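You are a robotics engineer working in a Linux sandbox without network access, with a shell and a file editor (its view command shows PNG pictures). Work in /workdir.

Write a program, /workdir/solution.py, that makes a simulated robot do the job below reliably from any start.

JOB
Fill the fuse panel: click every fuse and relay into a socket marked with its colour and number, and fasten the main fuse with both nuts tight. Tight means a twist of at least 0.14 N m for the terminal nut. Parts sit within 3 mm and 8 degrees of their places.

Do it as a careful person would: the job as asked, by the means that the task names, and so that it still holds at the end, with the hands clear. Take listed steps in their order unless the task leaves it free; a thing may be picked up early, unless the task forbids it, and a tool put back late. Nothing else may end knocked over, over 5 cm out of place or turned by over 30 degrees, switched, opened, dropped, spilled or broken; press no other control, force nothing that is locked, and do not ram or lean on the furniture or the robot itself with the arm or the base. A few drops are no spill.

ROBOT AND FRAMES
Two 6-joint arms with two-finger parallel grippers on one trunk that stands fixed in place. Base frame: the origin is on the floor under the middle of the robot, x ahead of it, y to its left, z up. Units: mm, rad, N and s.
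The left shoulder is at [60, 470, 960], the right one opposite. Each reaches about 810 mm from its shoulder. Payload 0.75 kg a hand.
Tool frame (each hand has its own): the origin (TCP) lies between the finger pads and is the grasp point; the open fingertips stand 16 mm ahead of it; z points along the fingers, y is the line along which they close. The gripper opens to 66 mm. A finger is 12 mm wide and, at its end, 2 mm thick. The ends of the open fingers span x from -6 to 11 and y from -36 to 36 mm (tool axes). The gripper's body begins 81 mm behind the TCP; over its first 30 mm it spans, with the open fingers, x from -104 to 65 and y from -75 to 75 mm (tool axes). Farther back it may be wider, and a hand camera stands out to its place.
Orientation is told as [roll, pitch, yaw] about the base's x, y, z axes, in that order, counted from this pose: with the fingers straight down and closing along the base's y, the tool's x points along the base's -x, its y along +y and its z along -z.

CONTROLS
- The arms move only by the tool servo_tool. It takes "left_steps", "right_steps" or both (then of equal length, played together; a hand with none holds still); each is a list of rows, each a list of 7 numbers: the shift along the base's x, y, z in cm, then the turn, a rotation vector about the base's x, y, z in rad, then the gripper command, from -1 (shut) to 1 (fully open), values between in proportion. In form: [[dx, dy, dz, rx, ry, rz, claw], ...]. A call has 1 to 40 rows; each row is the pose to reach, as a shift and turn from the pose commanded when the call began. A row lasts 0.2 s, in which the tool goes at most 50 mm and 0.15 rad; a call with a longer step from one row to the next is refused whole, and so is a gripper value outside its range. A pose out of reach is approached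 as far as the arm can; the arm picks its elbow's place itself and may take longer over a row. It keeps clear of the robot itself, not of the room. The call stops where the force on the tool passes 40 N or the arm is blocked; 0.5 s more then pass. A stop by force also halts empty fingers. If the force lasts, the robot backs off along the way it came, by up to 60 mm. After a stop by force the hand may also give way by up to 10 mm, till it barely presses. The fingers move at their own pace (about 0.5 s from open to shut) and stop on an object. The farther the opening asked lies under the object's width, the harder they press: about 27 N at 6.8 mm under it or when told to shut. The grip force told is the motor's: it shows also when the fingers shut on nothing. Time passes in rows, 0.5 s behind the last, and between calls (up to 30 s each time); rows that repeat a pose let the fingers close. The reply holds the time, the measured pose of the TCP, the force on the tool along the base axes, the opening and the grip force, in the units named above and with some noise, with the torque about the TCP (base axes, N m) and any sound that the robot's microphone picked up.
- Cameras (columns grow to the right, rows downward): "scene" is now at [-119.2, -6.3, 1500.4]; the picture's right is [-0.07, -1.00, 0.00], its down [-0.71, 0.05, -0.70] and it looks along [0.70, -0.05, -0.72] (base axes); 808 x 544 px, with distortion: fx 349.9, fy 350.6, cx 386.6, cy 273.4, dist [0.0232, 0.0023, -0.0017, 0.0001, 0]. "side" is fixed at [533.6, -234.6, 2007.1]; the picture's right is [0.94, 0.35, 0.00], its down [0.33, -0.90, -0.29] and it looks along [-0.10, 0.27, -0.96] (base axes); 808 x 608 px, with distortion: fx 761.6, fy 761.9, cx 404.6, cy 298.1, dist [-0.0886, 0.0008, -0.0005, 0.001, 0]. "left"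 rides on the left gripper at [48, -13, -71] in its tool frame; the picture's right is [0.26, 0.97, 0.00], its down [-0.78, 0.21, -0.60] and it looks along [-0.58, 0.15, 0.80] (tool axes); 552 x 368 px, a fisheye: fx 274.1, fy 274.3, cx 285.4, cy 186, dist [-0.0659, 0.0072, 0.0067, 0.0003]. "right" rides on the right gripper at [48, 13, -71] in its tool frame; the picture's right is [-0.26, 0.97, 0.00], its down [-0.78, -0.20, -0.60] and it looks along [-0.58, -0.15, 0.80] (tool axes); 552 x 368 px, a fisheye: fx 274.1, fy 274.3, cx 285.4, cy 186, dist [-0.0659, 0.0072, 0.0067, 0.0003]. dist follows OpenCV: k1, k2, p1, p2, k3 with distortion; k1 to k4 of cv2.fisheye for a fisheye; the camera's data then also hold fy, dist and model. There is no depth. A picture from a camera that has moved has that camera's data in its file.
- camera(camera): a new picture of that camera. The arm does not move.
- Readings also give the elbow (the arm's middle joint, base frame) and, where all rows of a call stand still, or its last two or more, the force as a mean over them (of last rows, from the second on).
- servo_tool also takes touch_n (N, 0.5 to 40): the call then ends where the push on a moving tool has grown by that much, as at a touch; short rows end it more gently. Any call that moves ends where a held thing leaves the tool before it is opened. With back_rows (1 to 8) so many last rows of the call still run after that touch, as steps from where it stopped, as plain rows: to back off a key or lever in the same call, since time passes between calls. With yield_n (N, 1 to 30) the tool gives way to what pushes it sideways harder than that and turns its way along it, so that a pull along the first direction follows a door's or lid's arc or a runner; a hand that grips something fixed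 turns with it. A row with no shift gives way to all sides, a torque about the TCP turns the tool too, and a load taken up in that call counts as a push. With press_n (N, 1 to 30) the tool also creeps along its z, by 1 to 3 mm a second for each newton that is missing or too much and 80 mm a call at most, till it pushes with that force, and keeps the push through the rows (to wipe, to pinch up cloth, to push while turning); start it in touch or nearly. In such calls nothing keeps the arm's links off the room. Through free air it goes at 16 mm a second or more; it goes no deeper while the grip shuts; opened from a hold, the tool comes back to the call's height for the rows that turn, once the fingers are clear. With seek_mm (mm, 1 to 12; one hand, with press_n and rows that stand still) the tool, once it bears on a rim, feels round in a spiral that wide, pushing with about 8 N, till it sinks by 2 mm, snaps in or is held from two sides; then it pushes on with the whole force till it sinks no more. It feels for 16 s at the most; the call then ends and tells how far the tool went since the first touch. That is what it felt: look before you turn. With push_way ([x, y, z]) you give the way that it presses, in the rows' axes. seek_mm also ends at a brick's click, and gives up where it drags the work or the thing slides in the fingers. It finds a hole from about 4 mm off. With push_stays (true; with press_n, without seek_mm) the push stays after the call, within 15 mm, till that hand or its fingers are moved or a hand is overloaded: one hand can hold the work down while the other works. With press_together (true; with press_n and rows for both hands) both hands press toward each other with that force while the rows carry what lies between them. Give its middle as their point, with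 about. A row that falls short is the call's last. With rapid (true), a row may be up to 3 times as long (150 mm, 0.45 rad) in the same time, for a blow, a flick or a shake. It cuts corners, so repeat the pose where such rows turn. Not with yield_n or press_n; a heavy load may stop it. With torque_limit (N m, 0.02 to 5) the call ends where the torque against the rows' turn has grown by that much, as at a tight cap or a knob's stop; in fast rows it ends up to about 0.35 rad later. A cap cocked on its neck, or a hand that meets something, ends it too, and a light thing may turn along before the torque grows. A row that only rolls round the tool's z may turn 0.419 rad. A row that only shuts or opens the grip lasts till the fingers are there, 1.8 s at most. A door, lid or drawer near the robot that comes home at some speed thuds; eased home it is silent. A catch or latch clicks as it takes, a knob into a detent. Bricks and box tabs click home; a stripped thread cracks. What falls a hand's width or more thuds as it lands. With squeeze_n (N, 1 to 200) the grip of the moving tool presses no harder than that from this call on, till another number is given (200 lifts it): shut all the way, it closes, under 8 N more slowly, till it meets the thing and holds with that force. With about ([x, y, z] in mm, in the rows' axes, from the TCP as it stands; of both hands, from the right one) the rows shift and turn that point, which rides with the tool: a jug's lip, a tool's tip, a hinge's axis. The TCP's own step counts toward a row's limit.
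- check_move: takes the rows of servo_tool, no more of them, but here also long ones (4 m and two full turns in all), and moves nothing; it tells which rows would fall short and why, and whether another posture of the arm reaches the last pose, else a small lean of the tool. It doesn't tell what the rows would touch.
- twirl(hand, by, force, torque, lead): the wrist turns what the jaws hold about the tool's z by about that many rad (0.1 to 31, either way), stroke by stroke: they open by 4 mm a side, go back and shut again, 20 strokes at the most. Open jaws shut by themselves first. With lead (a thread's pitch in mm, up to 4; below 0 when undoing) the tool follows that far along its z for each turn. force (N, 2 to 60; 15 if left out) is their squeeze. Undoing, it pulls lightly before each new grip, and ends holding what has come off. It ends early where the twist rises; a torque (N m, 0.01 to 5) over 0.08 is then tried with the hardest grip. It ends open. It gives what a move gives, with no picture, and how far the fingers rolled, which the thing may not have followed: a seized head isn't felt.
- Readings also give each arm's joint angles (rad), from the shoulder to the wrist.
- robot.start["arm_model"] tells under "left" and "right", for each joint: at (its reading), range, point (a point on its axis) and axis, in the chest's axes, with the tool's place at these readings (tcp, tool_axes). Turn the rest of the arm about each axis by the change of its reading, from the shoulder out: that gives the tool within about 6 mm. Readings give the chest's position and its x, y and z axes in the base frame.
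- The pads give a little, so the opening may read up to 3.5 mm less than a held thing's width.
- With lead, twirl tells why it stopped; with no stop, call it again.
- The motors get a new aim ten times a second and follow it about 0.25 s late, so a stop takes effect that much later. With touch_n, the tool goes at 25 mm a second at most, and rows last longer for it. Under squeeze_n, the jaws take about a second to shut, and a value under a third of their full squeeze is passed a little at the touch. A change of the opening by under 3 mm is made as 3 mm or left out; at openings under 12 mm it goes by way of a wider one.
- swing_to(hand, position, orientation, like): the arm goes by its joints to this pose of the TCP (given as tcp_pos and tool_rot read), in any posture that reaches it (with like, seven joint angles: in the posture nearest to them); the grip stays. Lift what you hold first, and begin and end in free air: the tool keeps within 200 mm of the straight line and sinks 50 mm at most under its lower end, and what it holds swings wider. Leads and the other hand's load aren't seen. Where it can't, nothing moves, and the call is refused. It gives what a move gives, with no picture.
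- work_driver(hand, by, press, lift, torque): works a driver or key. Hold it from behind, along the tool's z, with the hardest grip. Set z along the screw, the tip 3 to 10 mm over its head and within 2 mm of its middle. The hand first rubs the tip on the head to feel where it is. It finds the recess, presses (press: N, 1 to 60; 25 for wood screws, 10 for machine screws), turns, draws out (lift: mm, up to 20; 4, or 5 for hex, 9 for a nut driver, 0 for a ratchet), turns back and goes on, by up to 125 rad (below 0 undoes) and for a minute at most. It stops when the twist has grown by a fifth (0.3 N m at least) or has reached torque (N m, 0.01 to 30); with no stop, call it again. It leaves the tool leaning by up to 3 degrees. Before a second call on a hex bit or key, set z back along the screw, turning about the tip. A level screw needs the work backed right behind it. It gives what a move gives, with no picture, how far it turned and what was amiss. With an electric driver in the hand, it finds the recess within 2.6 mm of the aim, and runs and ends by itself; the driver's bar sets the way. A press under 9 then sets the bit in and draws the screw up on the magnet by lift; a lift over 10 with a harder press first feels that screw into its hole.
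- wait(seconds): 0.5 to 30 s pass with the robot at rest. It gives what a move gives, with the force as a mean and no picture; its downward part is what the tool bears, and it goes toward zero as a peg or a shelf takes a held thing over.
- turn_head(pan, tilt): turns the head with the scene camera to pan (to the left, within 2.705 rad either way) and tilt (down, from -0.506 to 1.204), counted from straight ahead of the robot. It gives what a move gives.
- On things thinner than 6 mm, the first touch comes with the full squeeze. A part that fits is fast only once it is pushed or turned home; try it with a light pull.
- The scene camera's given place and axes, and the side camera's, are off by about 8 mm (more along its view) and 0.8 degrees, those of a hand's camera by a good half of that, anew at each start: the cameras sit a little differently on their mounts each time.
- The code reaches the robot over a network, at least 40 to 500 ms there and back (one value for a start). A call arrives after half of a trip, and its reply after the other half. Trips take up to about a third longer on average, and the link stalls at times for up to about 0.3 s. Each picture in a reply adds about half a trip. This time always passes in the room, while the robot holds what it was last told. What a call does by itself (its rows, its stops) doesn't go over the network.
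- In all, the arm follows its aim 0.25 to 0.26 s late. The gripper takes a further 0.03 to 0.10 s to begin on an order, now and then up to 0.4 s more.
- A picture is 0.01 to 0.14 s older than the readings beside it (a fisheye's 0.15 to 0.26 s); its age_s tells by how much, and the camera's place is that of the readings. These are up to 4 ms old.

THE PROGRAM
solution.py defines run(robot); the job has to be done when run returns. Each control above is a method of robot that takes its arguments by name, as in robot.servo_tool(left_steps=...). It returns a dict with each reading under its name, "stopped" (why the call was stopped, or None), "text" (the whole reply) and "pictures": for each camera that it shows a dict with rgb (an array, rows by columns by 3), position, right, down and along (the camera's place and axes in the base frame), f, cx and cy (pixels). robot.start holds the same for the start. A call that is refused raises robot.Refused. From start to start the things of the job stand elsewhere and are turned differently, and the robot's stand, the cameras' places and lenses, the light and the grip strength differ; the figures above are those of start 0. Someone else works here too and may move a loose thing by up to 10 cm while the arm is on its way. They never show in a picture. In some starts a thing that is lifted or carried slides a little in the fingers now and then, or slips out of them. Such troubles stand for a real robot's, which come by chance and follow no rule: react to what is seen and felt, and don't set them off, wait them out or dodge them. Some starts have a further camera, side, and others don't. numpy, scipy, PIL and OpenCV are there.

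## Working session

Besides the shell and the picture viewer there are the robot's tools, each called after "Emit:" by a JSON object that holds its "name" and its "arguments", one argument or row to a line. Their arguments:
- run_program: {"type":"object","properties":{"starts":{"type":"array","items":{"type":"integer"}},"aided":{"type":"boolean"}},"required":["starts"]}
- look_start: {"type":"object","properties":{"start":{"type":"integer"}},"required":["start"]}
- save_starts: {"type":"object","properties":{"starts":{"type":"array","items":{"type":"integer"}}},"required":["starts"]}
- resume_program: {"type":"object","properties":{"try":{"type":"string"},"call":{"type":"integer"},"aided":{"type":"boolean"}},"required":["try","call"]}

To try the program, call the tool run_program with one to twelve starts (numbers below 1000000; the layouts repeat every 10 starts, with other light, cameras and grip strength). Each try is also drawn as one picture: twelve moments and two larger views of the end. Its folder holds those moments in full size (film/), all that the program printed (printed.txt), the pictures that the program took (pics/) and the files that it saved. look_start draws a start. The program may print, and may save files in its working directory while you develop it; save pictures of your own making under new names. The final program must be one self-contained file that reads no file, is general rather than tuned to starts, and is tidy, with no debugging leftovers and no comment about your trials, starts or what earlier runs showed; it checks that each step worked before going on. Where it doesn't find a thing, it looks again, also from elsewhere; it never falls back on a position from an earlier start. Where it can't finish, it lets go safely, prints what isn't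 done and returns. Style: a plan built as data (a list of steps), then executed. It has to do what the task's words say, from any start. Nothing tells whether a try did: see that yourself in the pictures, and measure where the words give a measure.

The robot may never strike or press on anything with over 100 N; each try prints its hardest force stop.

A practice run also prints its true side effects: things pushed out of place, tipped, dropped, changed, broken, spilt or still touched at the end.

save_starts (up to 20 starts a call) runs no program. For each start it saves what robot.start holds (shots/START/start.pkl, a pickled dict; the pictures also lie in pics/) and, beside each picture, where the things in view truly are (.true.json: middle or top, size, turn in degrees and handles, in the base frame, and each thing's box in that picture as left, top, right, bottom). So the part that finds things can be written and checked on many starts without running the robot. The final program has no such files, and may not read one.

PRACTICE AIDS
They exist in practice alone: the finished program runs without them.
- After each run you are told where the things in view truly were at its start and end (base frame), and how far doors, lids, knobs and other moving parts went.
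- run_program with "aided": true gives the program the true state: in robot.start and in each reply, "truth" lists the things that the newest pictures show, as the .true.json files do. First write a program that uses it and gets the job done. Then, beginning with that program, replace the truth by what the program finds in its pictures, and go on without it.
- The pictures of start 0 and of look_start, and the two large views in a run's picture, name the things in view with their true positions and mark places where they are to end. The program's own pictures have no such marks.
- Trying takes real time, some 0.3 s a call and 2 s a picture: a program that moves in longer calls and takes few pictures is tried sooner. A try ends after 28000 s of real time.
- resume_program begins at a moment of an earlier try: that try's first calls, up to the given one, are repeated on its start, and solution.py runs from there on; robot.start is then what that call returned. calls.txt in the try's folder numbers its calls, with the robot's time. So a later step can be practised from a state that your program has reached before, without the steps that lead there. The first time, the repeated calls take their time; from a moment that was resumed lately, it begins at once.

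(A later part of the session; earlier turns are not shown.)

```bash
cd /workdir && cat src/e_panel.py src/f_room.py src/i_move.py
```

```text
# ----------------------------------------------------------------------------------------------
# Finding the panel, and calibrating an arm on its labels.
# ----------------------------------------------------------------------------------------------

def find_panel(view):
    """The panel's pose in the base frame from an overview picture, with a score from 0 to 1."""
    step = 2.0
    xs, ys = np.arange(250, 850, step), np.arange(-450, 600, step)
    grey = np.sqrt(view.rgb.max(2) + 8)
    best = (-1.0, None)
    for z in (830, 790, 870):
        top = np.nan_to_num(sample(grey, view.pixels(ground(xs, ys, z))), nan=8.0)
        top = cv2.GaussianBlur(top, (0, 0), 1.0) - cv2.GaussianBlur(top, (0, 0), 9.0)
        for yaw in np.radians(np.arange(-24, 25, 3)):
            P = ground(np.arange(-42, 43) * step, np.arange(-62, 63) * step, 0) @ rz(yaw)
            pattern = np.zeros(P.shape[:2], np.float32)
            for x, y, length, width in LABELS:
                pattern[(np.abs(P[..., 0] - x) < length / 2) & (np.abs(P[..., 1] - y) < width / 2)] = 1
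            pattern = cv2.GaussianBlur(pattern, (0, 0), 1.5) - cv2.GaussianBlur(pattern, (0, 0), 9.0)
            scores = cv2.matchTemplate(top, pattern, cv2.TM_CCOEFF_NORMED)
            i, j = np.unravel_index(scores.argmax(), scores.shape)
            score = scores[i, j] - 0.08 * (z != 830)
            if score > best[0]:
                best = (score, pose(rz(yaw), (xs[i + 42], ys[j + 62], z)))
    return best


def fit_panel(arm, view, sigma, solids=(), wide=False):
    """Fits the panel to a hand camera's picture; the correction is a motion in the tool's frame."""
    edges, T = np.concatenate([LABEL_EDGES] + SOCKET_EDGES), inv(arm.mount)
    at, n = normals(view, view.T, edges)
    resolved = ((view.pixels(edges[:, 0] + edges[:, 2]) - at) * n).sum(1) > 0.7
    use = resolved & in_sight(view.eye, edges[:, 0], solids, 1.5)
    edges = moved(inv(view.tool), edges)
    sights = [(view, view.grey(), T, edges[use])]
    if not wide:
        return align(sights, sigma, reaches=(3, 2, 1.5))
    rough = [(view, view.grey(1.5), T, edges[:len(LABEL_EDGES):2])]
    best = None
    for seed in range(6):
        fit = align(sights, 2 * np.asarray(sigma), search(rough, sigma, seed, first=4000))
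        if best is None or fit.good > best.good:
            best = fit
        if best.support > 0.7:
            break
    return best


def root_of(information, sigma):
    """Square root of the information that is left once an error of `sigma` is allowed for."""
    covariance = np.linalg.inv(information + 1e-6 * np.diag(1 / np.square(sigma))) + np.diag(np.square(sigma))
    return np.linalg.cholesky(np.linalg.inv(covariance)).T


def record_sighting(arm, view, fit):
    camera = view.tool @ inv(fit.X) @ arm.mount
    arm.sightings.append((view.q, camera, root_of(fit.information, [0.3] * 3 + [0.0015] * 3)))


def fit_fingers(arm, views):
    """Finds the camera's place on the gripper from the fingers' outline, in pictures with changing background."""
    sights = []
    for opening in sorted({round(view.opening / 10) for view in views}):
        group = [view for view in views if round(view.opening / 10) == opening]
        mean = np.mean([view.rgb.mean(2) for view in group], 0)
        image = -cv2.GaussianBlur(np.sqrt(mean + 8), (0, 0), 0.6)
        sights.append((group[0], image, inv(arm.given_mount), finger_edges(np.mean([view.opening for view in group]))))
    sigma = [5.0] * 3 + [0.008] * 3
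    fit = max((align(sights, sigma, search(sights, sigma, seed, gap=3.0, cap=1.5), floor=0.2) for seed in range(4)),
              key=lambda fit: fit.good)
    arm.finger_fit = (inv(fit.X) @ arm.given_mount, root_of(fit.information, [0.1] * 3 + [0.001] * 3))
    return fit


# ----------------------------------------------------------------------------------------------
# Solids: what hides what, what touches what, and which edges show.
# ----------------------------------------------------------------------------------------------

def box_points(low, high, step):
    """Points along the edges of a box."""
    axes = [np.linspace(a, b, max(2, int(np.ceil((b - a) / step)) + 1)) for a, b in zip(low, high)]
    P = np.stack(np.meshgrid(*axes, indexing="ij"), -1).reshape(-1, 3)
    return P[((P == low) | (P == high)).sum(1) >= 2]


HAND_BODY = np.concatenate(
    [box_points(np.array(low), np.array(high), 26) for low, high in (
        ((42, -26, -92), (66, 0, -66)), ((-25, -78, -115), (25, 78, -81)), ((-40, -40, -200), (40, 40, -115)))]
    + [[(x, y, z) for y in (-22, 0, 22)] for x, z in ((-102, -97), (-112, -119), (-83, -105), (-62, -112))])
FINGER_HEIGHTS = np.array([16.0, 12, 8, 3, -3, -10, -18, -27, -37, -47, -60, -72])


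def hand_points(arm, opening):
    return np.r_[finger_points(opening, FINGER_HEIGHTS, 3).reshape(-1, 3), HAND_BODY * (1, arm.sign, 1)]


class Solid:
    """A box, or an upright cylinder that fills it, between two corners in the frame T."""

    def __init__(self, low, high, is_round=False, T=np.eye(4)):
        low, high = np.array(low, float), np.array(high, float)
        self.T, self.half, self.round = T @ shift((low + high) / 2), (high - low) / 2, is_round

    def at(self, T):
        return Solid(-self.half, self.half, self.round, T @ self.T)

    def local(self, P):
        return (P - self.T[:3, 3]) @ self.T[:3, :3]

    def distance(self, P):
        Q = self.local(P)
        d = np.abs(Q) - self.half
        if self.round:
            d = np.stack([np.hypot(Q[..., 0], Q[..., 1]) - self.half[0], d[..., 2]], -1)
        return np.sqrt((np.maximum(d, 0) ** 2).sum(-1)) + np.minimum(d.max(-1), 0)

    def entry(self, eye, P, grow=0.0):
        """The share of the way from the eye to each point at which the solid is met; infinite if it is not."""
        a, half = self.local(eye), self.half + grow
        d = self.local(P) - a + 1e-9
        ends = (-half - a) / d, (half - a) / d
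        enter, leave = np.minimum(*ends).max(-1), np.maximum(*ends).min(-1)
        if self.round:
            dd = (d[..., :2] ** 2).sum(-1)
            middle = -(d[..., :2] @ a[:2]) / dd
            square = middle ** 2 - (a[:2] @ a[:2] - half[0] ** 2) / dd
            chord = np.sign(square) * np.sqrt(np.abs(square))
            enter, leave = np.maximum(enter, middle - chord), np.minimum(leave, middle + chord)
        return np.where((enter < leave) & (enter > 0), enter, np.inf)

    def points(self, step):
        if not self.round:
            return apply(self.T, box_points(-self.half, self.half, step))
        ring = np.array([(np.cos(a), np.sin(a), z) for a in np.arange(12) * np.pi / 6 for z in (-1, 1)])
        return apply(self.T, ring * self.half)

    def edges(self, eye, step=2.0):
        """The edges and outlines that face the eye, except those that it cannot tell from a neighbour."""
        eye, half, spec = self.local(eye), self.half - min(0.25, self.half.min() / 4), []
        if self.round:
            side = np.arccos(min(1, half[0] / norm(eye[:2])))
            for a in heading(eye) + np.array([-side, side]):
                out = np.array([np.cos(a), np.sin(a), 0])
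                count = int(half[2] * norm(unit(eye)[:2]) + 0.5)
                spec.append(((out - 0.7 * EZ) * half, (out + 0.7 * EZ) * half, out, count))
            for out, end in itertools.product(circle(0, 0, 0, 1, 28)[:, 0], (-1, 1)):
                p = (out + end * EZ) * half
                wall, lid = unit(eye - p) @ out * half[2], unit(eye - p)[2] * end * half[0]
                if max(wall, lid) > 0 and not 0 < min(wall, lid) < 0.7:
                    spec.append((p - np.cross(EZ, out), p + np.cross(EZ, out), out + end * EZ, 1))
        else:
            for k, s, t in itertools.product(range(3), (-1, 1), (-1, 1)):
                along, u, v = np.roll(np.eye(3), -k, 0) * [[1], [s], [t]]
                p, length = (u + v) * half, half[k] - 1.2
                sight = unit(eye - p)
                widths = 2 * sight @ u * abs(v @ half), 2 * sight @ v * abs(u @ half)
                if length > 0.5 and max(widths) > 0 and not 0 < min(widths) < 1.4:
                    count = int(2 * length * norm(np.cross(sight, along)) / step + 0.7)
                    spec.append((p - length * along, p + length * along, u + v, count))
        return moved(self.T, lines(spec))


def in_sight(eye, P, solids, grow=-0.6):
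    free = np.ones(P.shape[:-1], bool)
    for solid in solids:
        free &= solid.entry(eye, P, grow) > 1
    return free


def past_fingers(view, P):
    """Which of the points close to a hand its camera sees past the fingers."""
    Q = apply(view.mount @ view.T, P)[:, None]
    x, y, z = np.moveaxis(Q + (view.mount[:3, 3] - Q) * np.linspace(0.005, 0.7, 40)[:, None], -1, 0)
    x0, x1, y0, y1 = (np.interp(-z, -FINGER[:, 0], FINGER[:, k]) for k in range(1, 5))
    y = np.abs(y) - view.opening / 2
    return ~((z < 17) & (x > x0 - 1) & (x < x1 + 1) & (y > y0 - 0.8) & (y < y1 + 1)).any(1)


def shows(view, P, solids, farthest=290.0):
    """Which of the points a picture shows from near and steep enough."""
    ray = P - view.eye
    clear = sample(view.hidden.astype(np.float32), view.pixels(P)) == 0
    return clear & (norm(ray, axis=-1) < farthest) & (unit(ray)[..., 2] < -0.55) & in_sight(view.eye, P, solids)


def numerals(length, width, z):
    """Edge points that most pairs of digits have on the box round them; outward is into the ink."""
    spec = []
    for s, t in itertools.product((-1, 1), (-1, 1)):
        x, y = s * length / 2, t * width / 2
        spec += [((0.28 * x, y, z), (0.68 * x, y, z), (0, -t, 0), 3), ((x, 0.2 * y, z), (x, 0.65 * y, z), (-s, 0, 0), 2)]
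    return lines(spec)


def part_edges(kind, eye):
    """The edges of a part that an eye at this place in the part's frame can see."""
    edges = [solid.edges(eye) for solid in SOLIDS[kind]]
    if kind in MARKS and unit(eye - MARKS[kind][0, 0])[2] > 0.35:
        edges.append(MARKS[kind])
    edges = np.concatenate(edges)
    return edges[in_sight(eye, edges[:, 0], SOLIDS[kind], -0.4)]


SOLIDS = {
    "blade": [Solid((-14.5, -4.5, 0), (14.5, 4.5, 22)), Solid((-12, -1, -12), (-4, 1, 0)), Solid((4, -1, -12), (12, 1, 0))],
    "cartridge": [Solid((-7.5, -6, 0), (7.5, 6, 28))],
    "relay": [Solid((-13, -11, 0), (13, 11, 24)), Solid((-9, -6, -12), (9, -4, 0)), Solid((-9, 4, -12), (9, 6, 0))],
    "main": [Solid((-12.5, -8.5, 0), (12.5, 8.5, 14)), Solid((-34, -8, 2), (-12.5, 8, 4)), Solid((12.5, -8, 2), (34, 8, 4))],
    "nut": [Solid((-10, -10, 6.5), (10, 10, 17), True), Solid((-5.5, -5.5, 0), (5.5, 5.5, 6.5), True)],
}
# What shows on the top of a part: its number, or its holes.
MARKS = {"cartridge": numerals(8.3, 7.7, 28), "relay": numerals(17.2, 15.7, 24), "nut": circle(0, 0, 17, -3.2, 14),
         "main": np.concatenate([circle(x, 0, 4, -3.3, 14) for x in (-25, 25)])}


# ----------------------------------------------------------------------------------------------
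# Getting about over the bench, and places to look from.
# ----------------------------------------------------------------------------------------------

def raised(arm, T, points, floor):
    """The pose lifted till these points of the hand are above `floor`, and drawn in as far as the reach demands."""
    lifted = shift(0, 0, max(0.0, floor - apply(T, points)[:, 2].min())) @ T
    inward = unit((arm.shoulder - T[:3, 3]) * (1, 1, 0))
    tries = np.array([shift(inward * d) @ lifted for d in range(0, 80, 2)])
    return tries[np.argmax(np.minimum(arm.slack(tries), min(0.0, arm.slack(T))))]


def travel(arm, room, T, opening=None):
    """Goes up, across by the joints and down to a pose, no higher than the things on the way demand."""
    arm.local, load = np.eye(4), arm.load
    points = np.concatenate([hand_points(arm, width) for width in (arm.opening, opening or arm.opening)])
    if load:
        points = np.r_[points, apply(load.H, load.points(6))]
    for floor in (room.unseen + 14, 28, 40, 55, 80, 120):
        A, B = (raised(arm, end, points, max(floor, room.unseen + 14)) for end in (arm.tool, T))
        across = arm.arc(arm.joints_for(A), arm.joints_for(B))
        P = apply_each(np.array([arm.tool_at(q) for q in across]), points)
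        if room.gaps(P, load).min() > 12 and P[..., 2].min() > room.unseen + 6:
            break
    arm.learn(arm.follow(arm.line(arm.tool, A) + across + arm.line(B, T), 28 if load else 38, opening))


def vantages(arm, room, target, distance):
    """Tool poses that put the target in the clear half of the hand camera's picture, and what each costs."""
    toward, ray = heading(arm.shoulder - target), unit(arm.mount[:3, 2] + (0.25, 0, 0.1))
    R = np.array([leaning(toward + swing, lean, low) for swing in np.arange(-1.2, 1.3, 0.3)
                  for lean in np.arange(0.05, 1.2, 0.15) for low in (True, False)])
    scales = np.array([1.0, 1.2, 1.5, 1.9])
    T = np.concatenate([poses(R, target - R @ (arm.mount[:3, 3] + distance * scale * ray)) for scale in scales])
    cost = np.repeat(2 * np.log(scales), len(R)) + 4 * (1 + (T[:, :3, :3] @ ray)[:, 2])
    P = apply_each(T, hand_points(arm, FULL_OPENING))
    free = (P[..., 2].min(1) > room.unseen + 15) & (room.gaps(P, most=21).min(1) > 20)
    ok = free & (arm.slack(T) > 8) & (np.abs(arm.joints_for(T)[:, 3]) < 2)
    return T[ok], cost[ok]


def vantage(arm, room, target, distance, unlike=()):
    """A handy pose to look at the target from, its camera away from the given places if that can be."""
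    T, cost = vantages(arm, room, np.asarray(target, float), distance)
    if not len(T):
        return None, np.inf
    cost = cost + 0.12 * np.abs(arm.joints_for(T) - arm.q).max(1)
    for eye in unlike:
        cost = cost + 2 * np.exp(-norm((T @ arm.mount)[:, :3, 3] - eye, axis=1) / 50)
    return T[cost.argmin()], cost.min()
```

```bash
cd /workdir && cat src/g_plan.py
```

```text
# ----------------------------------------------------------------------------------------------
# The things on the bench, and ways to get a part from where it is to where it belongs.
# ----------------------------------------------------------------------------------------------

class Part:
    def __init__(self, kind, colour, T=None):
        self.kind, self.colour, self.T = kind, colour, T
        self.level = True                   # it rests flat on its support
        self.arm, self.H, self.width = None, None, None     # the arm that holds it, its pose in that hand, the grip
        self.home = None                    # its pose once it is fitted
        self.tries = 0                      # how often it has been offered to its place in the present grip
        self.twists = []                    # for a nut, the torque read at the end of each stroke
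        self.elusive = False                # it is there, but shows badly from close by
        self.phantoms = []                  # places where it was thought to be, and a close look did not find it

    @property
    def name(self):
        return f"{self.colour} {self.kind}"

    @property
    def middle(self):
        return apply(self.T, SOLIDS[self.kind][0].T[:3, 3])

    def hold(self, allowance=1.5):
        return Hold(self.arm, [inv(self.H)], self.width, allowance=allowance)

    def solids(self):
        return [] if self.T is None else [solid.at(self.T) for solid in SOLIDS[self.kind]]

    def points(self, step):
        """Points along its edges, in its own frame."""
        return np.concatenate([solid.points(step) for solid in SOLIDS[self.kind]])


class Room:
    def __init__(self):
        self.parts = []
        self.bench = Solid((-600, -900, -90), (900, 900, BENCH))
        self.panel = Solid((-83, -124, BENCH), (83, 124, 0))
        self.skirt = Solid((-86, -127, BENCH), (86, 127, -20))
        self.area = Solid((-140, -333, -90), (200, 480, 400))       # the free part of the bench
        self.holders, self.labels = [], []
        self.blocked = []                   # places where a part could not be put down
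        self.studs = [Solid((x - r, y - r, 0), (x + r, y + r, top), True)
                      for x, y in STUDS for r, top in ((3, STUD_TOP), (9, COLLAR_TOP))]
        self.unseen = 40.0                  # how high things may stand that have not been looked at

    def supports(self):
        return [self.bench, self.panel, *self.holders]

    def solids(self, but=None):
        return self.supports() + [self.skirt] + self.studs + [s for part in self.parts if part is not but for s in part.solids()]

    def vacant(self, p, but):
        return all(part.solids()[0].distance(p) > 2.5 for part in self.parts if part is not but and part.T is not None)

    def height(self, P):
        """Height of the bench, panel or holder under these points."""
        z = np.full(np.shape(P)[:-1], BENCH)
        for solid in self.supports()[1:]:
            inside = (np.abs(solid.local(P)[..., :2]) < solid.half[:2]).all(-1)
            z = np.where(inside, solid.T[2, 3] + solid.half[2], z)
        return z

    def gaps(self, P, but=None, most=14.0):
        """Distance of each point from the nearest thing, up to `most`."""
        flat = P.reshape(-1, 3)
        ahead = self.area.half[0] + 5 - (flat - self.area.T[:3, 3]) @ self.area.T[:3, 0]
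        gap = np.minimum(most, ahead + np.maximum(flat[:, 2] - 250, 0))
        low = np.flatnonzero(flat[:, 2] < 36 + most)
        Q, near = np.ascontiguousarray(flat[low].T), np.full(len(low), most)
        for solid in self.solids(but):
            span = np.abs(solid.T[:3, :3]) @ solid.half + most
            close = np.flatnonzero(np.abs(Q[1] - solid.T[1, 3]) < span[1])
            close = close[(np.abs(Q[0, close] - solid.T[0, 3]) < span[0]) & (Q[2, close] < solid.T[2, 3] + span[2])]
            near[close] = np.minimum(near[close], solid.distance(Q[:, close].T))
        gap[low] = np.minimum(gap[low], near)
        return gap.reshape(P.shape[:-1])

    def crowding(self, arm, tools, opening, but=None, allowance=0.0):
        """What the nearness of other things costs the gripper in each pose; infinite where it has too little room."""
        points = hand_points(arm, opening)
        spare = self.gaps(apply_each(tools, points), but, 20.0) - np.interp(-points[:, 2], (-16, -5, 70), (0, 2, 7))
        fingers, body = (spare[:, zone].min(1) + allowance * k for zone, k in ((points[:, 2] > -30, 1), (points[:, 2] <= -30, 2)))
        cost = 1.5 * np.exp(-np.abs(fingers) / 1.5) + 2 * np.exp(-np.abs(body) / 4)
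        return np.where(np.minimum(fingers, body) > 0, cost, np.inf)


def skewed(axis, about, angle):
    return rot(np.multiply(about, np.radians(angle))) @ axis


# Ways to pinch each kind: closing axis, width, middle between the fingertips, extra cost.
PINCHES = {
    "blade": [(EX, 29, (0, 0, 14), 0), (EY, 9, (0, 0, 15), 0), (EX, 29, (0, 0, 6), 0.8), (EX, 29, (0, 0, 18), 1)]
    + [(EZ, 34, (x, 0, 5), 2.5) for x in (-8, -5, 5, 8)],
    "cartridge": [(EX, 15, (0, 0, 21), 0), (EY, 12, (0, 0, 21), 0), (EZ, 28, (0, 0, 14), 1)],
    "relay": [(EX, 26, (0, 0, 15), 0), (EY, 22, (0, 0, 15), 0)]
    + [(skewed(EX, EZ, a), 34, (0, 0, 15), 6) for a in (-40.2, 40.2)],
    "main": [(EY, 17, (0, 0, 8), 0), (EX, 25, (0, 0, 10), 0.5)],
    "nut": [(EX, 20, (0, 0, 12), 0)],
}
SYMMETRY = {"blade": 2, "cartridge": 2, "relay": 2, "main": 2, "nut": 24}
# Ways to rest, the usual one first: the part's axes, and the degrees after which a turn looks the same.
UPRIGHT, ON_FACE, ON_SIDE, ON_HEAD = np.eye(3), rx(np.pi / 2), ry(np.pi / 2), rx(np.pi)
FACES = {"blade": [(ON_FACE, 360), (ON_SIDE, 360), (ON_HEAD, 180)],
         "cartridge": [(UPRIGHT, 180), (ON_FACE, 360), (ON_SIDE, 360), (ON_HEAD, 180)],
         "relay": [(UPRIGHT, 180), (ON_FACE, 360), (ON_SIDE, 360), (ON_HEAD, 180)],
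         "main": [(UPRIGHT, 180), (ON_FACE, 360), (ON_HEAD, 180)],
         "nut": [(UPRIGHT, 1), (ON_FACE, 360), (ON_HEAD, 1)]}
APPROACH_GAP, RELEASE_GAP = 5.0, 3.5
LEG_COST, HOPELESS = 2.5, 20.0


class Hold:
    """One arm and the tool poses, in a part's frame, in which it may pinch the part across one width."""

    def __init__(self, arm, G, width, cost=0.0, allowance=0.0):
        self.arm, self.G, self.width, self.cost, self.allowance = arm, np.asarray(G), width, cost, allowance

    def crowding(self, room, part, tools):
        return room.crowding(self.arm, tools, self.width + 2 * APPROACH_GAP, part, self.allowance)

    def options(self, poses):
        """For each pose and grasp that are within the arm's reach: both indices, the tool's pose and a cost."""
        up = poses[:, 2, :3]
        i, j = np.nonzero((np.abs(up @ self.G[:, :3, 1].T) < 0.35) & (up @ self.G[:, :3, 2].T < 0.04 * self.allowance - 0.55))
        tools = poses[i] @ self.G[j]
        near = norm(self.arm.kin.wrist(self.arm.base @ tools), axis=1) < MAX_REACH + 12
        i, j, tools = i[near], j[near], tools[near]
        slack = np.minimum(self.arm.slack(tools), self.arm.slack(shift(0, 0, 25) @ tools) + 4) if len(i) else i
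        slack = slack + 3 * self.allowance
        lean = np.arccos(np.clip(-tools[:, 2, 2], -1, 1))
        camera_low = np.maximum(0, 0.3 - tools[:, 2, 0])
        cost = self.cost + 3 * np.exp(-slack / 12) + lean ** 2 + 8 * tools[:, 2, 1] ** 2 + 0.4 * camera_low
        return [a[slack > 0] for a in (i, j, tools, cost)]


@functools.cache
def holds_of(arm, kind):
    holds = []
    for axis, width, middle, cost in PINCHES[kind]:
        back = unit(np.cross(axis, EY if abs(axis[1]) < 0.5 else EX))
        G = []
        for angle, side in itertools.product(np.radians(np.arange(0, 360, 3)), (-1, 1)):
            z = -rot(axis * angle) @ back
            R = np.c_[np.cross(side * axis, z), side * axis, z]
            G.append(pose(R, middle - R @ (FINGERTIP - (2.5 if kind == "nut" else 0.5) * EZ)))
        holds.append(Hold(arm, G, width, cost))
    return holds


def alike(kind, T):
    """All poses in which the part looks and fits the same."""
    return [T @ pose(rz(2 * np.pi * k / SYMMETRY[kind])) for k in range(SYMMETRY[kind])]


def resting(kind, R, x, y, z):
    """The pose with these axes in which the part rests on a surface at height z, its body's middle over (x, y)."""
    points = np.concatenate([solid.points(50) for solid in SOLIDS[kind]]) @ R.T
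    middle = R @ SOLIDS[kind][0].T[:3, 3]
    return pose(R, (x - middle[0], y - middle[1], z - points[:, 2].min()))


def stops_for(room, part, faces):
    """Poses in which a part can be put down for a new grip: before the panel, between its sockets, on the block."""
    sites = [(x, y, z) for x, z in ((-109, BENCH), (-71.5, 0), (-16.5, 0), (30.5, 0)) for y in range(-105, 106, 30)]
    for holder in room.holders:
        if np.allclose(2 * holder.half[:2], HOLDERS[0][0]):
            sites += list(apply(holder.T, ground((-48, 8, 64), (-25, 0, 25), holder.half[2]).reshape(-1, 3)))
    if part.H is not None:
        faces = faces + [face @ rz(np.pi) for face in faces if abs(face[2, 2]) < 0.9]
    turned = np.array([resting(part.kind, rz(yaw) @ face, 0, 0, 0)
                       for face in faces for yaw in np.radians(range(0, 360, 15))])
    sites = [site for site in sites if all(norm((site - place)[:2]) > 35 for place in room.blocked[-3:])]
    stops = np.concatenate([shift(site) @ turned for site in sites])
    P = apply_each(stops, part.points(8))
    gap = np.full(len(stops), np.inf)
    for solid in room.solids(part)[1:]:
        near = (P[..., 2].min(1) < solid.points(99)[:, 2].max() - 1) & (solid.distance(stops[:, :3, 3]) < 50)
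        gap[near] = np.minimum(gap[near], solid.distance(P[near]).min(1))
    return stops[(gap > 4) & (room.area.distance(P).max(1) < -15)]


class Leg:
    """One carry: the arm takes the part from `source` to `target` with the tool at G in the part's frame."""

    def __init__(self, hold, G, source, target, last):
        self.arm, self.width, self.G, self.source, self.target, self.last = hold.arm, hold.width, G, source, target, last


def cheapest(room, part, holds, places, sources, goals, most):
    """The cheapest chain of legs from one of the first places to one of the last ones, and its cost.

    A step is one grasp in one place. The room round the gripper is only checked for the steps that matter."""
    steps = []
    for k, hold in enumerate(holds):
        i, j, tools, cost = hold.options(places)
        near_edge = (i >= sources) & (np.abs(places[i, 0, 3] + 90) < 32) & (np.abs(places[i, 1, 3]) < 130)
        steps.append([i, 0 * i + k, 256 * k + j, tools, cost + 0.6 * near_edge])
    place, owner, grasp, tools, cost = (np.concatenate(column) for column in zip(*steps))
    unchecked = np.ones(len(cost), bool)

    def least(index, values, size):
        out = np.full(size, np.inf)
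        np.minimum.at(out, index, values)
        return out

    def spread(reached, in_hand=False):
        """Costs of standing in each place, and of holding each grasp, after no, one, two... legs."""
        stands, holding = [np.where(reached, 0.0, np.inf)], []
        for leg in range(most):
            holding.append(least(grasp, stands[-1][place] + cost, 256 * len(holds)))
            if in_hand and leg == 0:
                holding[0][0] = 0.0
            stands.append(least(place, holding[-1][grasp] + cost + LEG_COST, len(places)))
        return stands, holding

    index = np.arange(len(places))
    while True:
        (before, held), (after, holding) = spread(index < sources, part.H is not None), spread(index >= len(places) - goals)
        after, holding = np.minimum.accumulate(after), np.minimum.accumulate(holding)
        totals = [stand[len(places) - goals:].min() for stand in before]
        if np.isinf(min(totals)):
            return None, np.inf
        through = cost + LEG_COST + np.min(
            [before[n][place] + holding[most - 1 - n][grasp] for n in range(most)]
            + [held[n][grasp] + after[most - 1 - n][place] for n in range(most)], 0)
        if not (unchecked & (through < min(totals) + 1e-6)).any():
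            break
        due = np.flatnonzero(unchecked & np.isfinite(through))
        due = due[np.argsort(through[due])[:600]]
        for k in set(owner[due]):
            some = due[owner[due] == k]
            cost[some] += holds[k].crowding(room, part, tools[some])
        unchecked[due] = False
    legs, count = [], int(np.argmin(totals))
    here = len(places) - goals + before[count][len(places) - goals:].argmin()
    for n in reversed(range(count)):
        put = np.where(place == here, held[n][grasp] + cost, np.inf).argmin()
        take = np.where(grasp == grasp[put], before[n][place] + cost, np.inf).argmin()
        hold = holds[owner[put]]
        legs.insert(0, Leg(hold, hold.G[grasp[put] % 256], places[place[take]], places[here], n == count - 1))
        here = place[take]
    return legs, min(totals)


def route(room, arms, part, goals):
    """Legs that bring a part, resting or in a hand, into one of the goal poses; and their cost."""
    holds = [hold for arm in arms for hold in holds_of(arm, part.kind)]
    sources = alike(part.kind, part.T)
    if part.H is not None:
        holds, sources = [part.hold()] + holds, []
    best = cheapest(room, part, holds, np.array(sources + goals), len(sources), len(goals), 1)
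    faces = [face for face, _ in FACES[part.kind][:-1]]
    for count, most, good in ((1, 3, 8.0), (len(faces), 4, np.inf)):
        if best[1] >= good:
            places = np.array(sources + list(stops_for(room, part, faces[:count])) + goals)
            best = cheapest(room, part, holds, places, len(sources), len(goals), most)
    return best


def plan_drag(room, arm, part):
    """For a part that no grasp gets at: a cost, the pose with one open finger on its top, and where to slide it."""
    P, body = apply(part.T, part.points(5)), part.solids()[0]
    up = np.abs(body.T[2, :3]).argmax()
    spots = apply(body.T, list(itertools.product(*[(h * np.sign(body.T[2, k]),) if k == up else (0, 4 - h, h - 4)
                                                   for k, h in enumerate(body.half)])))
    R = np.array([leaning(heading(arm.shoulder - part.middle) + swing, lean) @ rz(roll) for swing in np.arange(-0.4, 0.5, 0.1)
                  for lean in np.arange(0.3, 1, 0.04) for roll in np.arange(0, 6.2, np.pi / 8)])
    corners = finger_points(FULL_OPENING, FINGER[:1, 0]).reshape(-1, 3) @ np.swapaxes(R, 1, 2)
    lowest = corners[np.arange(len(R)), corners[..., 2].argmin(1)]
    tools = np.concatenate([poses(R, spot - lowest) for spot in spots])
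    costs = np.repeat(norm((spots - part.middle)[:, :2], axis=1) / 8, len(R)) + tools[:, 2, 2]

    def effort(T):
        slack = arm.slack(T)
        cost = np.where(slack > 0, 2 * np.exp(-np.abs(slack) / 8), np.inf)
        cost[slack > 0] += room.crowding(arm, T[slack > 0], FULL_OPENING, part, 1.0)
        return cost

    total = costs + effort(tools)
    handy = np.argsort(total)[:min(20, np.isfinite(total).sum())]
    tools, costs, obstacles, best = tools[handy], costs[handy], room.solids(part)[1:], (np.inf, None, None)
    gap = min(2.0, min(solid.distance(P).min() for solid in obstacles) - 0.5)
    for angle in np.radians(range(0, 360, 12)) if len(tools) else ():
        way, worst = rz(angle) @ EX, effort(tools)
        for length in range(10, 131, 10):
            move, end = shift(length * way), part.middle + length * way
            worst = np.maximum(worst, effort(move @ tools))
            if (np.isinf(worst.min()) or room.area.distance(end) > max(-30, room.area.distance(part.middle))
                    or min(solid.distance(P + length * way).min() for solid in obstacles) < gap):
                break
            grasping = [HOPELESS + norm(arm.shoulder - end) / 20]
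            for hold in holds_of(arm, part.kind):
                _, _, reached, cost = hold.options((move @ part.T)[None])
                grasping += list(cost + hold.crowding(room, part, reached))
            k = (worst + costs).argmin()
            best = min(best, (min(grasping) + (worst + costs)[k] / 2 + length / 60, tools[k], length * way), key=first)
    return best


def plan_strokes(room, arms, nut):
    """How to turn a nut on its stud: the arm, the grasp, the azimuths of one clockwise stroke, and the opening."""
    best = (np.inf,)
    angles, down = np.arange(1.2, -1.21, -0.1), shift(*nut.T[:2, 3], NUT_SEAT)
    for arm, lean, low, opening in itertools.product(arms, np.arange(0.4, 0.9, 0.07), (True, False), (31, 28)):
        R, azimuths = leaning(0, lean, low), angles + heading(arm.shoulder - down[:3, 3])
        G = pose(R, (0, 0, 12.5) - R @ (FINGERTIP - 2 * EZ))
        tools = np.array([down @ pose(rz(azimuth)) @ G for azimuth in azimuths])
        slack = arm.slack(tools)
        cost = np.where(slack > 3, np.exp(-np.abs(slack) / 12), np.inf) + room.crowding(arm, tools, opening, nut)
        for count in range(7, 17):
            worst = np.lib.stride_tricks.sliding_window_view(cost, count).max(1)
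            total = worst.min() + 60 / count + 2 * lean + 0.5 * (opening < 31)
            best = min(best, (total, arm, G, azimuths[worst.argmin():][:count], opening), key=first)
    if np.isinf(best[0]):
        raise Trouble("there is no room to turn the nut")
    return best[1:]
```

```bash
cd /workdir && cat src/l_hands.py src/m_job.py
```

```text
# ----------------------------------------------------------------------------------------------
# The job: handling.
# ----------------------------------------------------------------------------------------------

DITHER = (0.0, 0.0, 2.0, -2.0, 4.0, -4.0)   # where a part is offered from try to try, across the grip


def above(T, height):
    return shift(0, 0, height) @ T


def miss(arm, T):
    """Where the fingertips are, counted from where they are in the pose T."""
    return apply(arm.tool, FINGERTIP) - apply(T, FINGERTIP)


def apart(part, A, B):
    """The farthest that a corner of the part is moved from one pose to the other."""
    return norm(apply(A, part.points(99)) - apply(B, part.points(99)), axis=1).max()


class Hands(Eyes):
    """Picks parts up, puts them down and takes them to their places."""

    def roomy_opening(self, arm, T, part, width, least):
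        """The widest handy opening for which the fingers have room round the part."""
        for gap in (9, 7, 5):
            if np.isfinite(self.room.crowding(arm, T[None], width + 2 * gap + 4, part)[0]):
                return width + 2 * gap
        return width + 2 * least

    def sight(self, arm, part, scale):
        """Measures a resting part from where the hand is; returns the picture, or None if the part lies otherwise."""
        view, before, place = self.look(arm), part.T, part.middle
        if (self.track(part, [view], scale, 0.3 if part.elusive else 0.55)
                or detect(part, [view], self.room, SURE, thorough=False, near=place)):
            part.T = min(alike(part.kind, part.T), key=lambda T: apart(part, before, T))
            return view if apart(part, before, part.T) < 5 * scale + 2 else None
        self.find(part, place)
        part.elusive = norm(part.middle - place) < 4
        part.phantoms.append(place)
        return None

    def pick(self, part, leg):
        """Pinches the part and lifts it, unless a close look shows that the grasp has to be chosen anew."""
        arm, part.T = leg.arm, leg.source
        opening = self.roomy_opening(arm, part.T @ leg.G, part, leg.width, APPROACH_GAP)
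        self.use(arm)
        travel(arm, self.room, above(part.T @ leg.G, 30), min(FULL_OPENING, opening + 12))
        if not self.sight(arm, part, 1.0):
            return
        arm.glide(above(part.T @ leg.G, 14), 10, opening)
        view = self.sight(arm, part, 0.4)
        if not view:
            return
        arm.glide(part.T @ leg.G, 5)
        if miss(arm, part.T @ leg.G)[2] > 1.5:
            arm.glide(above(part.T @ leg.G, -1), 3)
        if norm(miss(arm, part.T @ leg.G)) > 4:
            raise Trouble(f"the fingers do not get down to the {part.name}")
        arm.grip(0)
        if abs(arm.opening + 1.2 - leg.width) > 3.5:
            felt = arm.opening
            arm.grip(opening)
            raise Trouble(f"the fingers closed to {felt:.0f} mm on the {part.name}")
        H = inv(arm.tool) @ part.T
        H = pose(rot(np.cross((H @ leg.G)[:3, 1], EY)), FINGERTIP) @ shift(-FINGERTIP) @ H
        part.H = shift(0, -apply(H @ leg.G, FINGERTIP)[1], 0) @ H
        part.arm, part.width, arm.load = arm, leg.width, part
        part.tries, part.phantoms, part.elusive = 0, [], False
        arm.glide(above(arm.tool, 28), 6)
        self.gauge(part, 0.15 if view.placed else 0.45)

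    def gauge(self, part, trust=0.15):
        """Measures how a part sits in the hand, allowing for a slide in the fingers; returns the picture."""
        arm = part.arm
        if arm.opening < part.width / 2:
            raise Trouble(f"the {part.name} has left the fingers")
        view, solids = self.look(arm), self.room.solids(part)
        view.hidden = view.bare
        T, fit = fit_held(part, view, solids, trust)
        if fit.support > 0.4:
            if part.kind == "cartridge" and upside_down(part, T, [view], solids):
                T = overturned(part, T)
            part.T, part.H = T, inv(view.tool) @ T
        return view

    def hover(self, part, target, height, allowance=2.5):
        """Holds the part so high over a pose and measures it there; False if its grip no longer suits that pose."""
        arm = part.arm
        for again in (False, True):
            travel(arm, self.room, above(target @ inv(part.H), height + 12))
            arm.glide(above(target @ inv(part.H), height), 8)
            if not self.gauge(part).misplaced or again:
                break
            self.recheck_panel(arm)
        tool = target @ inv(part.H)
        room_left = np.isfinite(self.room.crowding(arm, tool[None], part.width + 6, part, allowance)[0])
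        return room_left and arm.slack(tool) > -3 * allowance

    def release(self, part):
        arm, part.T = part.arm, part.arm.tool @ part.H
        arm.load = part.arm = part.H = None
        arm.grip(self.roomy_opening(arm, arm.tool, part, part.width, RELEASE_GAP))
        arm.glide(above(arm.tool, 28), 8)

    def put_down(self, part, target, allowance=2.5):
        arm = part.arm
        if self.hover(part, target, 8 + allowance, allowance):
            arm.glide(above(target @ inv(part.H), -0.5), 4)
            if miss(arm, target @ inv(part.H))[2] > 1.5:
                arm.glide(above(target @ inv(part.H), -2), 3)
            if miss(arm, target @ inv(part.H))[2] > 2 + allowance:
                self.room.blocked.append(target[:3, 3])
                raise Trouble(f"something is in the way under the {part.name}")
            self.release(part)
            part.T, part.level = shift((part.T - target)[:3, 3] * (1, 1, 0)) @ target, True

    def set_aside(self, part):
        """Puts a held part down in any free place, with as much room for the fingers as its grip allows."""
        faces = [face for face, _ in FACES[part.kind]]
        for some, allowance in ((faces[:1], 1.5), (faces[:1], 4), (faces, 4), (faces, 7), ([part.T[:3, :3]], 12)):
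            stops = stops_for(self.room, part, some)
            legs, _ = cheapest(self.room, part, [part.hold(allowance)], stops, 0, len(stops), 1)
            if legs:
                return self.put_down(part, legs[0].target, allowance + 2)
        raise Trouble(f"there is no place to put the {part.name} down")

    def drag(self, part, desperate):
        """Slides a part that cannot be pinched where it lies, with one fingertip on its top."""
        arm = min(self.arms, key=lambda arm: norm(arm.shoulder - part.middle))
        cost, tool, way = plan_drag(self.room, arm, part)
        if cost > (1000 if desperate else HOPELESS):
            raise OutOfReach(f"the fingers cannot get at the {part.name}")
        G = inv(part.T) @ tool
        self.use(arm)
        travel(arm, self.room, above(tool, 20), FULL_OPENING)
        if self.sight(arm, part, 1.0):
            tool = part.T @ G
            arm.glide(above(tool, -1), 4)
            arm.bear_down(tool, 4)
            if miss(arm, tool)[2] > -4:
                arm.follow(arm.line(tool, shift(way) @ tool), 6)
            arm.anchor()
            part.T = shift((arm.tool - tool)[:3, 3] * (1, 1, 0)) @ part.T
            arm.glide(above(arm.tool, 22), 6)
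            self.find(part, part.middle - way / 3)

    def back_off(self):
        """After a mishap: clears the hand, and looks for its part if that has been lost."""
        arm, part = self.busy, self.busy.load
        arm.anchor()
        place = apply(arm.tool, FINGERTIP)
        lost = part is not None and arm.opening < part.width / 2
        if lost:
            arm.load = part.arm = part.H = None
        elif part is None and arm.claw == -1:
            arm.grip(arm.opening + 2 * RELEASE_GAP)
        arm.glide(raised(arm, above(arm.tool, 22), FINGERTIP[None], 15), 6)
        if lost:
            self.find(part, place)

    def bring(self, part, goals, finish, desperate):
        """Takes a part, leg by leg, till `finish` has left it in one of the goal poses."""
        reason, drags = f"no way was found for the {part.name}", 0
        for _ in range(24):
            if part.T is None:
                self.find(part, (0, 0))
            try:
                legs, _ = route(self.room, self.arms, part, goals)
                if legs is None and part.H is not None:
                    self.set_aside(part)
                elif legs is None:
                    drags += 1
                    if drags > 4:
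                        raise OutOfReach(f"the {part.name} does not come within reach")
                    self.drag(part, desperate)
                elif part.H is None:
                    self.pick(part, legs[0])
                elif not legs[0].last:
                    self.put_down(part, legs[0].target)
                elif finish(part, legs[0].target):
                    return
                elif part.tries >= 2 * len(DITHER) or (part.tries >= len(DITHER) and part.kind != "nut"):
                    self.set_aside(part)
            except OutOfReach:
                raise
            except Trouble as trouble:
                reason = str(trouble)
                self.back_off()
        raise Trouble(reason)

    def empty_hands(self):
        for arm, _ in itertools.product(self.arms, range(4)):
            part = arm.load
            if part:
                try:
                    self.set_aside(part)
                except Trouble:
                    self.back_off()


# ----------------------------------------------------------------------------------------------
# The job: fitting.
# ----------------------------------------------------------------------------------------------

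def socket_pose(index):
    kind, middle, _ = SOCKETS[index]
    return shift(*middle, -POCKET[kind])


class Job(Hands):
    desperate = False                       # whether a part may be slid without knowing that it will help

    def fit_one(self, kind, colour, goal, finish):
        """Brings the handiest loose part of a kind and colour into a place."""
        goals = alike(kind, goal)
        loose = [part for part in self.room.parts if (part.kind, part.colour) == (kind, colour) and part.home is None]
        if len(loose) > 1:
            loose.sort(key=lambda part: 2000 if part.T is None else min(1000, route(self.room, self.arms, part, goals)[1]))
        self.bring(loose[0], goals, finish, self.desperate)

    def offer(self, part, goal, height):
        """Lowers the part to this height over its goal; a little to either side, if that has failed before."""
        arm = part.arm
        offset = DITHER[part.tries % len(DITHER)] * unit(np.cross(arm.tool[:3, 1], EZ))
        part.tries, arm.clicked = part.tries + 1, False
        arm.glide(shift(offset + height * EZ) @ goal @ inv(part.H), 4)

    def press(self, part, goal, force, seek=None):
        """Pushes the part down, feeling for the hole or else holding it upright; returns its height over the goal."""
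        arm = part.arm
        if seek:
            arm.seek(force, seek)
        else:
            arm.bear_down(shift((part.T - goal)[:3, 3] * (1, 1, 0)) @ goal @ inv(part.H), force)
        arm.anchor()
        part.T = arm.tool @ part.H
        return part.T[2, 3] - goal[2, 3]

    def lift_off(self, part, goal, height):
        """Draws a part that has not gone in straight up again, and sees how the pushing has left it in the fingers."""
        arm = part.arm
        arm.glide(above(arm.tool, height + goal[2, 3] - (arm.tool @ part.H)[2, 3]), 5)
        self.gauge(part, 0.25)

    def click_in(self, part, goal):
        entry = POCKET[part.kind] + PINS[part.kind]
        contact = POCKET[part.kind] if part.kind == "cartridge" else PINS[part.kind]
        if not self.hover(part, goal, entry + 5):
            return False
        self.offer(part, goal, contact - 1)
        for force, seek in ((20, 3), (26, None), (32, None)):
            height = self.press(part, goal, force, seek)
            if part.arm.clicked and height < 6:
                self.release(part)
                part.T = part.home = goal
                return True
            if height > contact - 4.5:
                break
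        self.lift_off(part, goal, entry + 8)
        return False

    def plug(self, index):
        self.fit_one(SOCKETS[index][0], self.room.labels[index], socket_pose(index), self.click_in)

    def lower_onto_studs(self, part, goal):
        """Lowers the main fuse or a nut over the studs and lets go once it has slid down them."""
        contact = STUD_TOP - goal[2, 3] - (2 if part.kind == "main" else 0)
        if not self.hover(part, goal, contact + 7):
            return False
        self.offer(part, goal, contact - 1)
        for _ in range(2):
            height = self.press(part, goal, 8 if part.kind == "main" else 5, 2.5)
            self.gauge(part)
            if norm((part.T - goal)[:2, 3]) > 2.7:
                break
            if height < 3 and (part.T - goal)[2, 3] < 3.5:
                self.release(part)
                part.T = part.home = goal
                return True
        self.lift_off(part, goal, contact + 10)
        return False

    def mount(self):
        self.fit_one("main", "black", MAIN_HOME, self.lower_onto_studs)

    def nut_on(self, stud):
        return next((part for part in self.room.parts if part.kind == "nut" and part.home is not None
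                     and norm(part.home[:2, 3] - STUDS[stud]) < 5), None)

    def fasten(self, stud):
        if self.nut_on(stud) is None:
            self.fit_one("nut", "brass", shift(*STUDS[stud], NUT_START), self.lower_onto_studs)
        self.tighten(self.nut_on(stud))

    def tighten(self, nut):
        """Turns a nut on its stud till it goes no lower and the fingers slip on it, stroke after stroke."""
        arm, G, azimuths, opening = plan_strokes(self.room, self.arms, nut)
        shares = np.linspace(0, 1, len(azimuths))

        def tools():
            return [shift(nut.T[:3, 3]) @ pose(rz(azimuth)) @ G for azimuth in azimuths]

        def swing(end):
            path = []
            for share, T in zip(shares, tools()[::2 * end - 1]):
                arm.local = blend(bases[1 - end], bases[end], share) @ arm.base
                path.append(arm.joints_for(shift(share * leads[end]) @ T))
            arm.follow(path, 26)

        def settle(end, look):
            if look:
                view = self.look(arm)
                bases[end] = arm.local @ inv(arm.base) if view.placed else bases[0]
                T, fit = fit_part("nut", nut.T, [view], self.room.solids(nut), nut.T, NUT_DOUBT)
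                if fit.support > 0.45 and view.placed:
                    nut.T = nut.home = shift(*nut.T[:2, 3], (nut.T[2, 3] + 3 * T[2, 3]) / 4)
                elif fit.support <= 0.45 and not view.placed:
                    raise Trouble("the panel has moved under the hand")
            leads[end] = np.clip(leads[end] - 0.4 * miss(arm, tools()[-end]), -7, 7)

        self.approach(arm, above(tools()[0], 15), opening)
        arm.glide(tools()[0], 5)
        # For either end of a stroke: the robot's base as the picture there has it, and what makes up for the arm's lag.
        bases, leads = [arm.local @ inv(arm.base)] * 2, np.zeros((2, 3))
        seated, pitch = 0, abs(azimuths[-1] - azimuths[0]) / (2 * np.pi)
        for stroke in range(int(2.2 * (NUT_START - NUT_SEAT) / pitch)):
            settle(0, stroke % 2 == 0)
            arm.grip(0)
            if not 15 < arm.opening < 26:
                raise Trouble(f"the fingers closed to {arm.opening:.0f} mm on the nut")
            swing(1)
            nut.twists.append(np.dot(arm.reply[arm.side + "_moment"], arm.read[:3, 2]) / arm.read[2, 2])
            arm.grip(opening)
            seated += nut.T[2, 3] < NUT_SEAT + 0.6
            if seated > 5 and np.median(nut.twists[-5:]) - np.median(nut.twists[:15]) > TIGHT:
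                return arm.glide(above(arm.tool, 25), 8)
            if seated > 20:
                break
            settle(1, stroke % 2 == 0)
            swing(0)
        raise Trouble("the nut does not come tight")

    def clear_away(self):
        self.empty_hands()
        if self.busy:
            self.withdraw(self.busy)
        self.busy = None


# The job as stages: whether the later ones depend on it, and its steps as (text, action, arguments).
PLAN = [
    (True, [("find the panel", Job.find_panel)]),
    (True, [(f"calibrate the {side} arm", Job.calibrate, side) for side in ("left", "right")]),
    (True, [("read the labels", Job.read_labels)]),
    (True, [("find the parts", Job.find_parts)]),
    (False, [(f"click a {SOCKETS[index][0]} into socket {index + 1}", Job.plug, index)
             for index in (*range(7, -1, -1), *range(16, 12, -1), *range(12, 7, -1))]),
    (True, [("put the main fuse on its studs", Job.mount)]),
    (False, [(f"fasten nut {stud + 1}", Job.fasten, stud) for stud in (0, 1)]),
]
LAST_STEP = ("clear the hands away", Job.clear_away)


def attempt(job, step):
    """Runs one step; returns None if it worked, else what went wrong, with the hands empty and clear."""
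    _, action, *arguments = step
    try:
        action(job, *arguments)
        return None
    except (Trouble, job.robot.Refused) as trouble:
        for remedy in (job.back_off, job.empty_hands) if job.busy else ():
            with contextlib.suppress(Trouble, job.robot.Refused):
                remedy()
        return str(trouble)


def work_through(job, steps):
    """Tries the steps in turn, and those that fail again after the others; returns what is left, with the reasons."""
    undone = dict.fromkeys(steps)
    for turn in range(3):
        job.desperate = turn > 0
        undone = {step: reason for step in undone if (reason := attempt(job, step))}
    return undone


def run(robot):
    job, undone, blocked = Job(robot), {}, False
    for vital, steps in PLAN:
        left = dict.fromkeys(steps, "an earlier step is missing") if blocked else work_through(job, steps)
        blocked = blocked or (vital and bool(left))
        undone |= left
    undone |= work_through(job, [LAST_STEP])
    for (text, *_), reason in undone.items():
        print(f"Not done: {text} ({reason}).")
```

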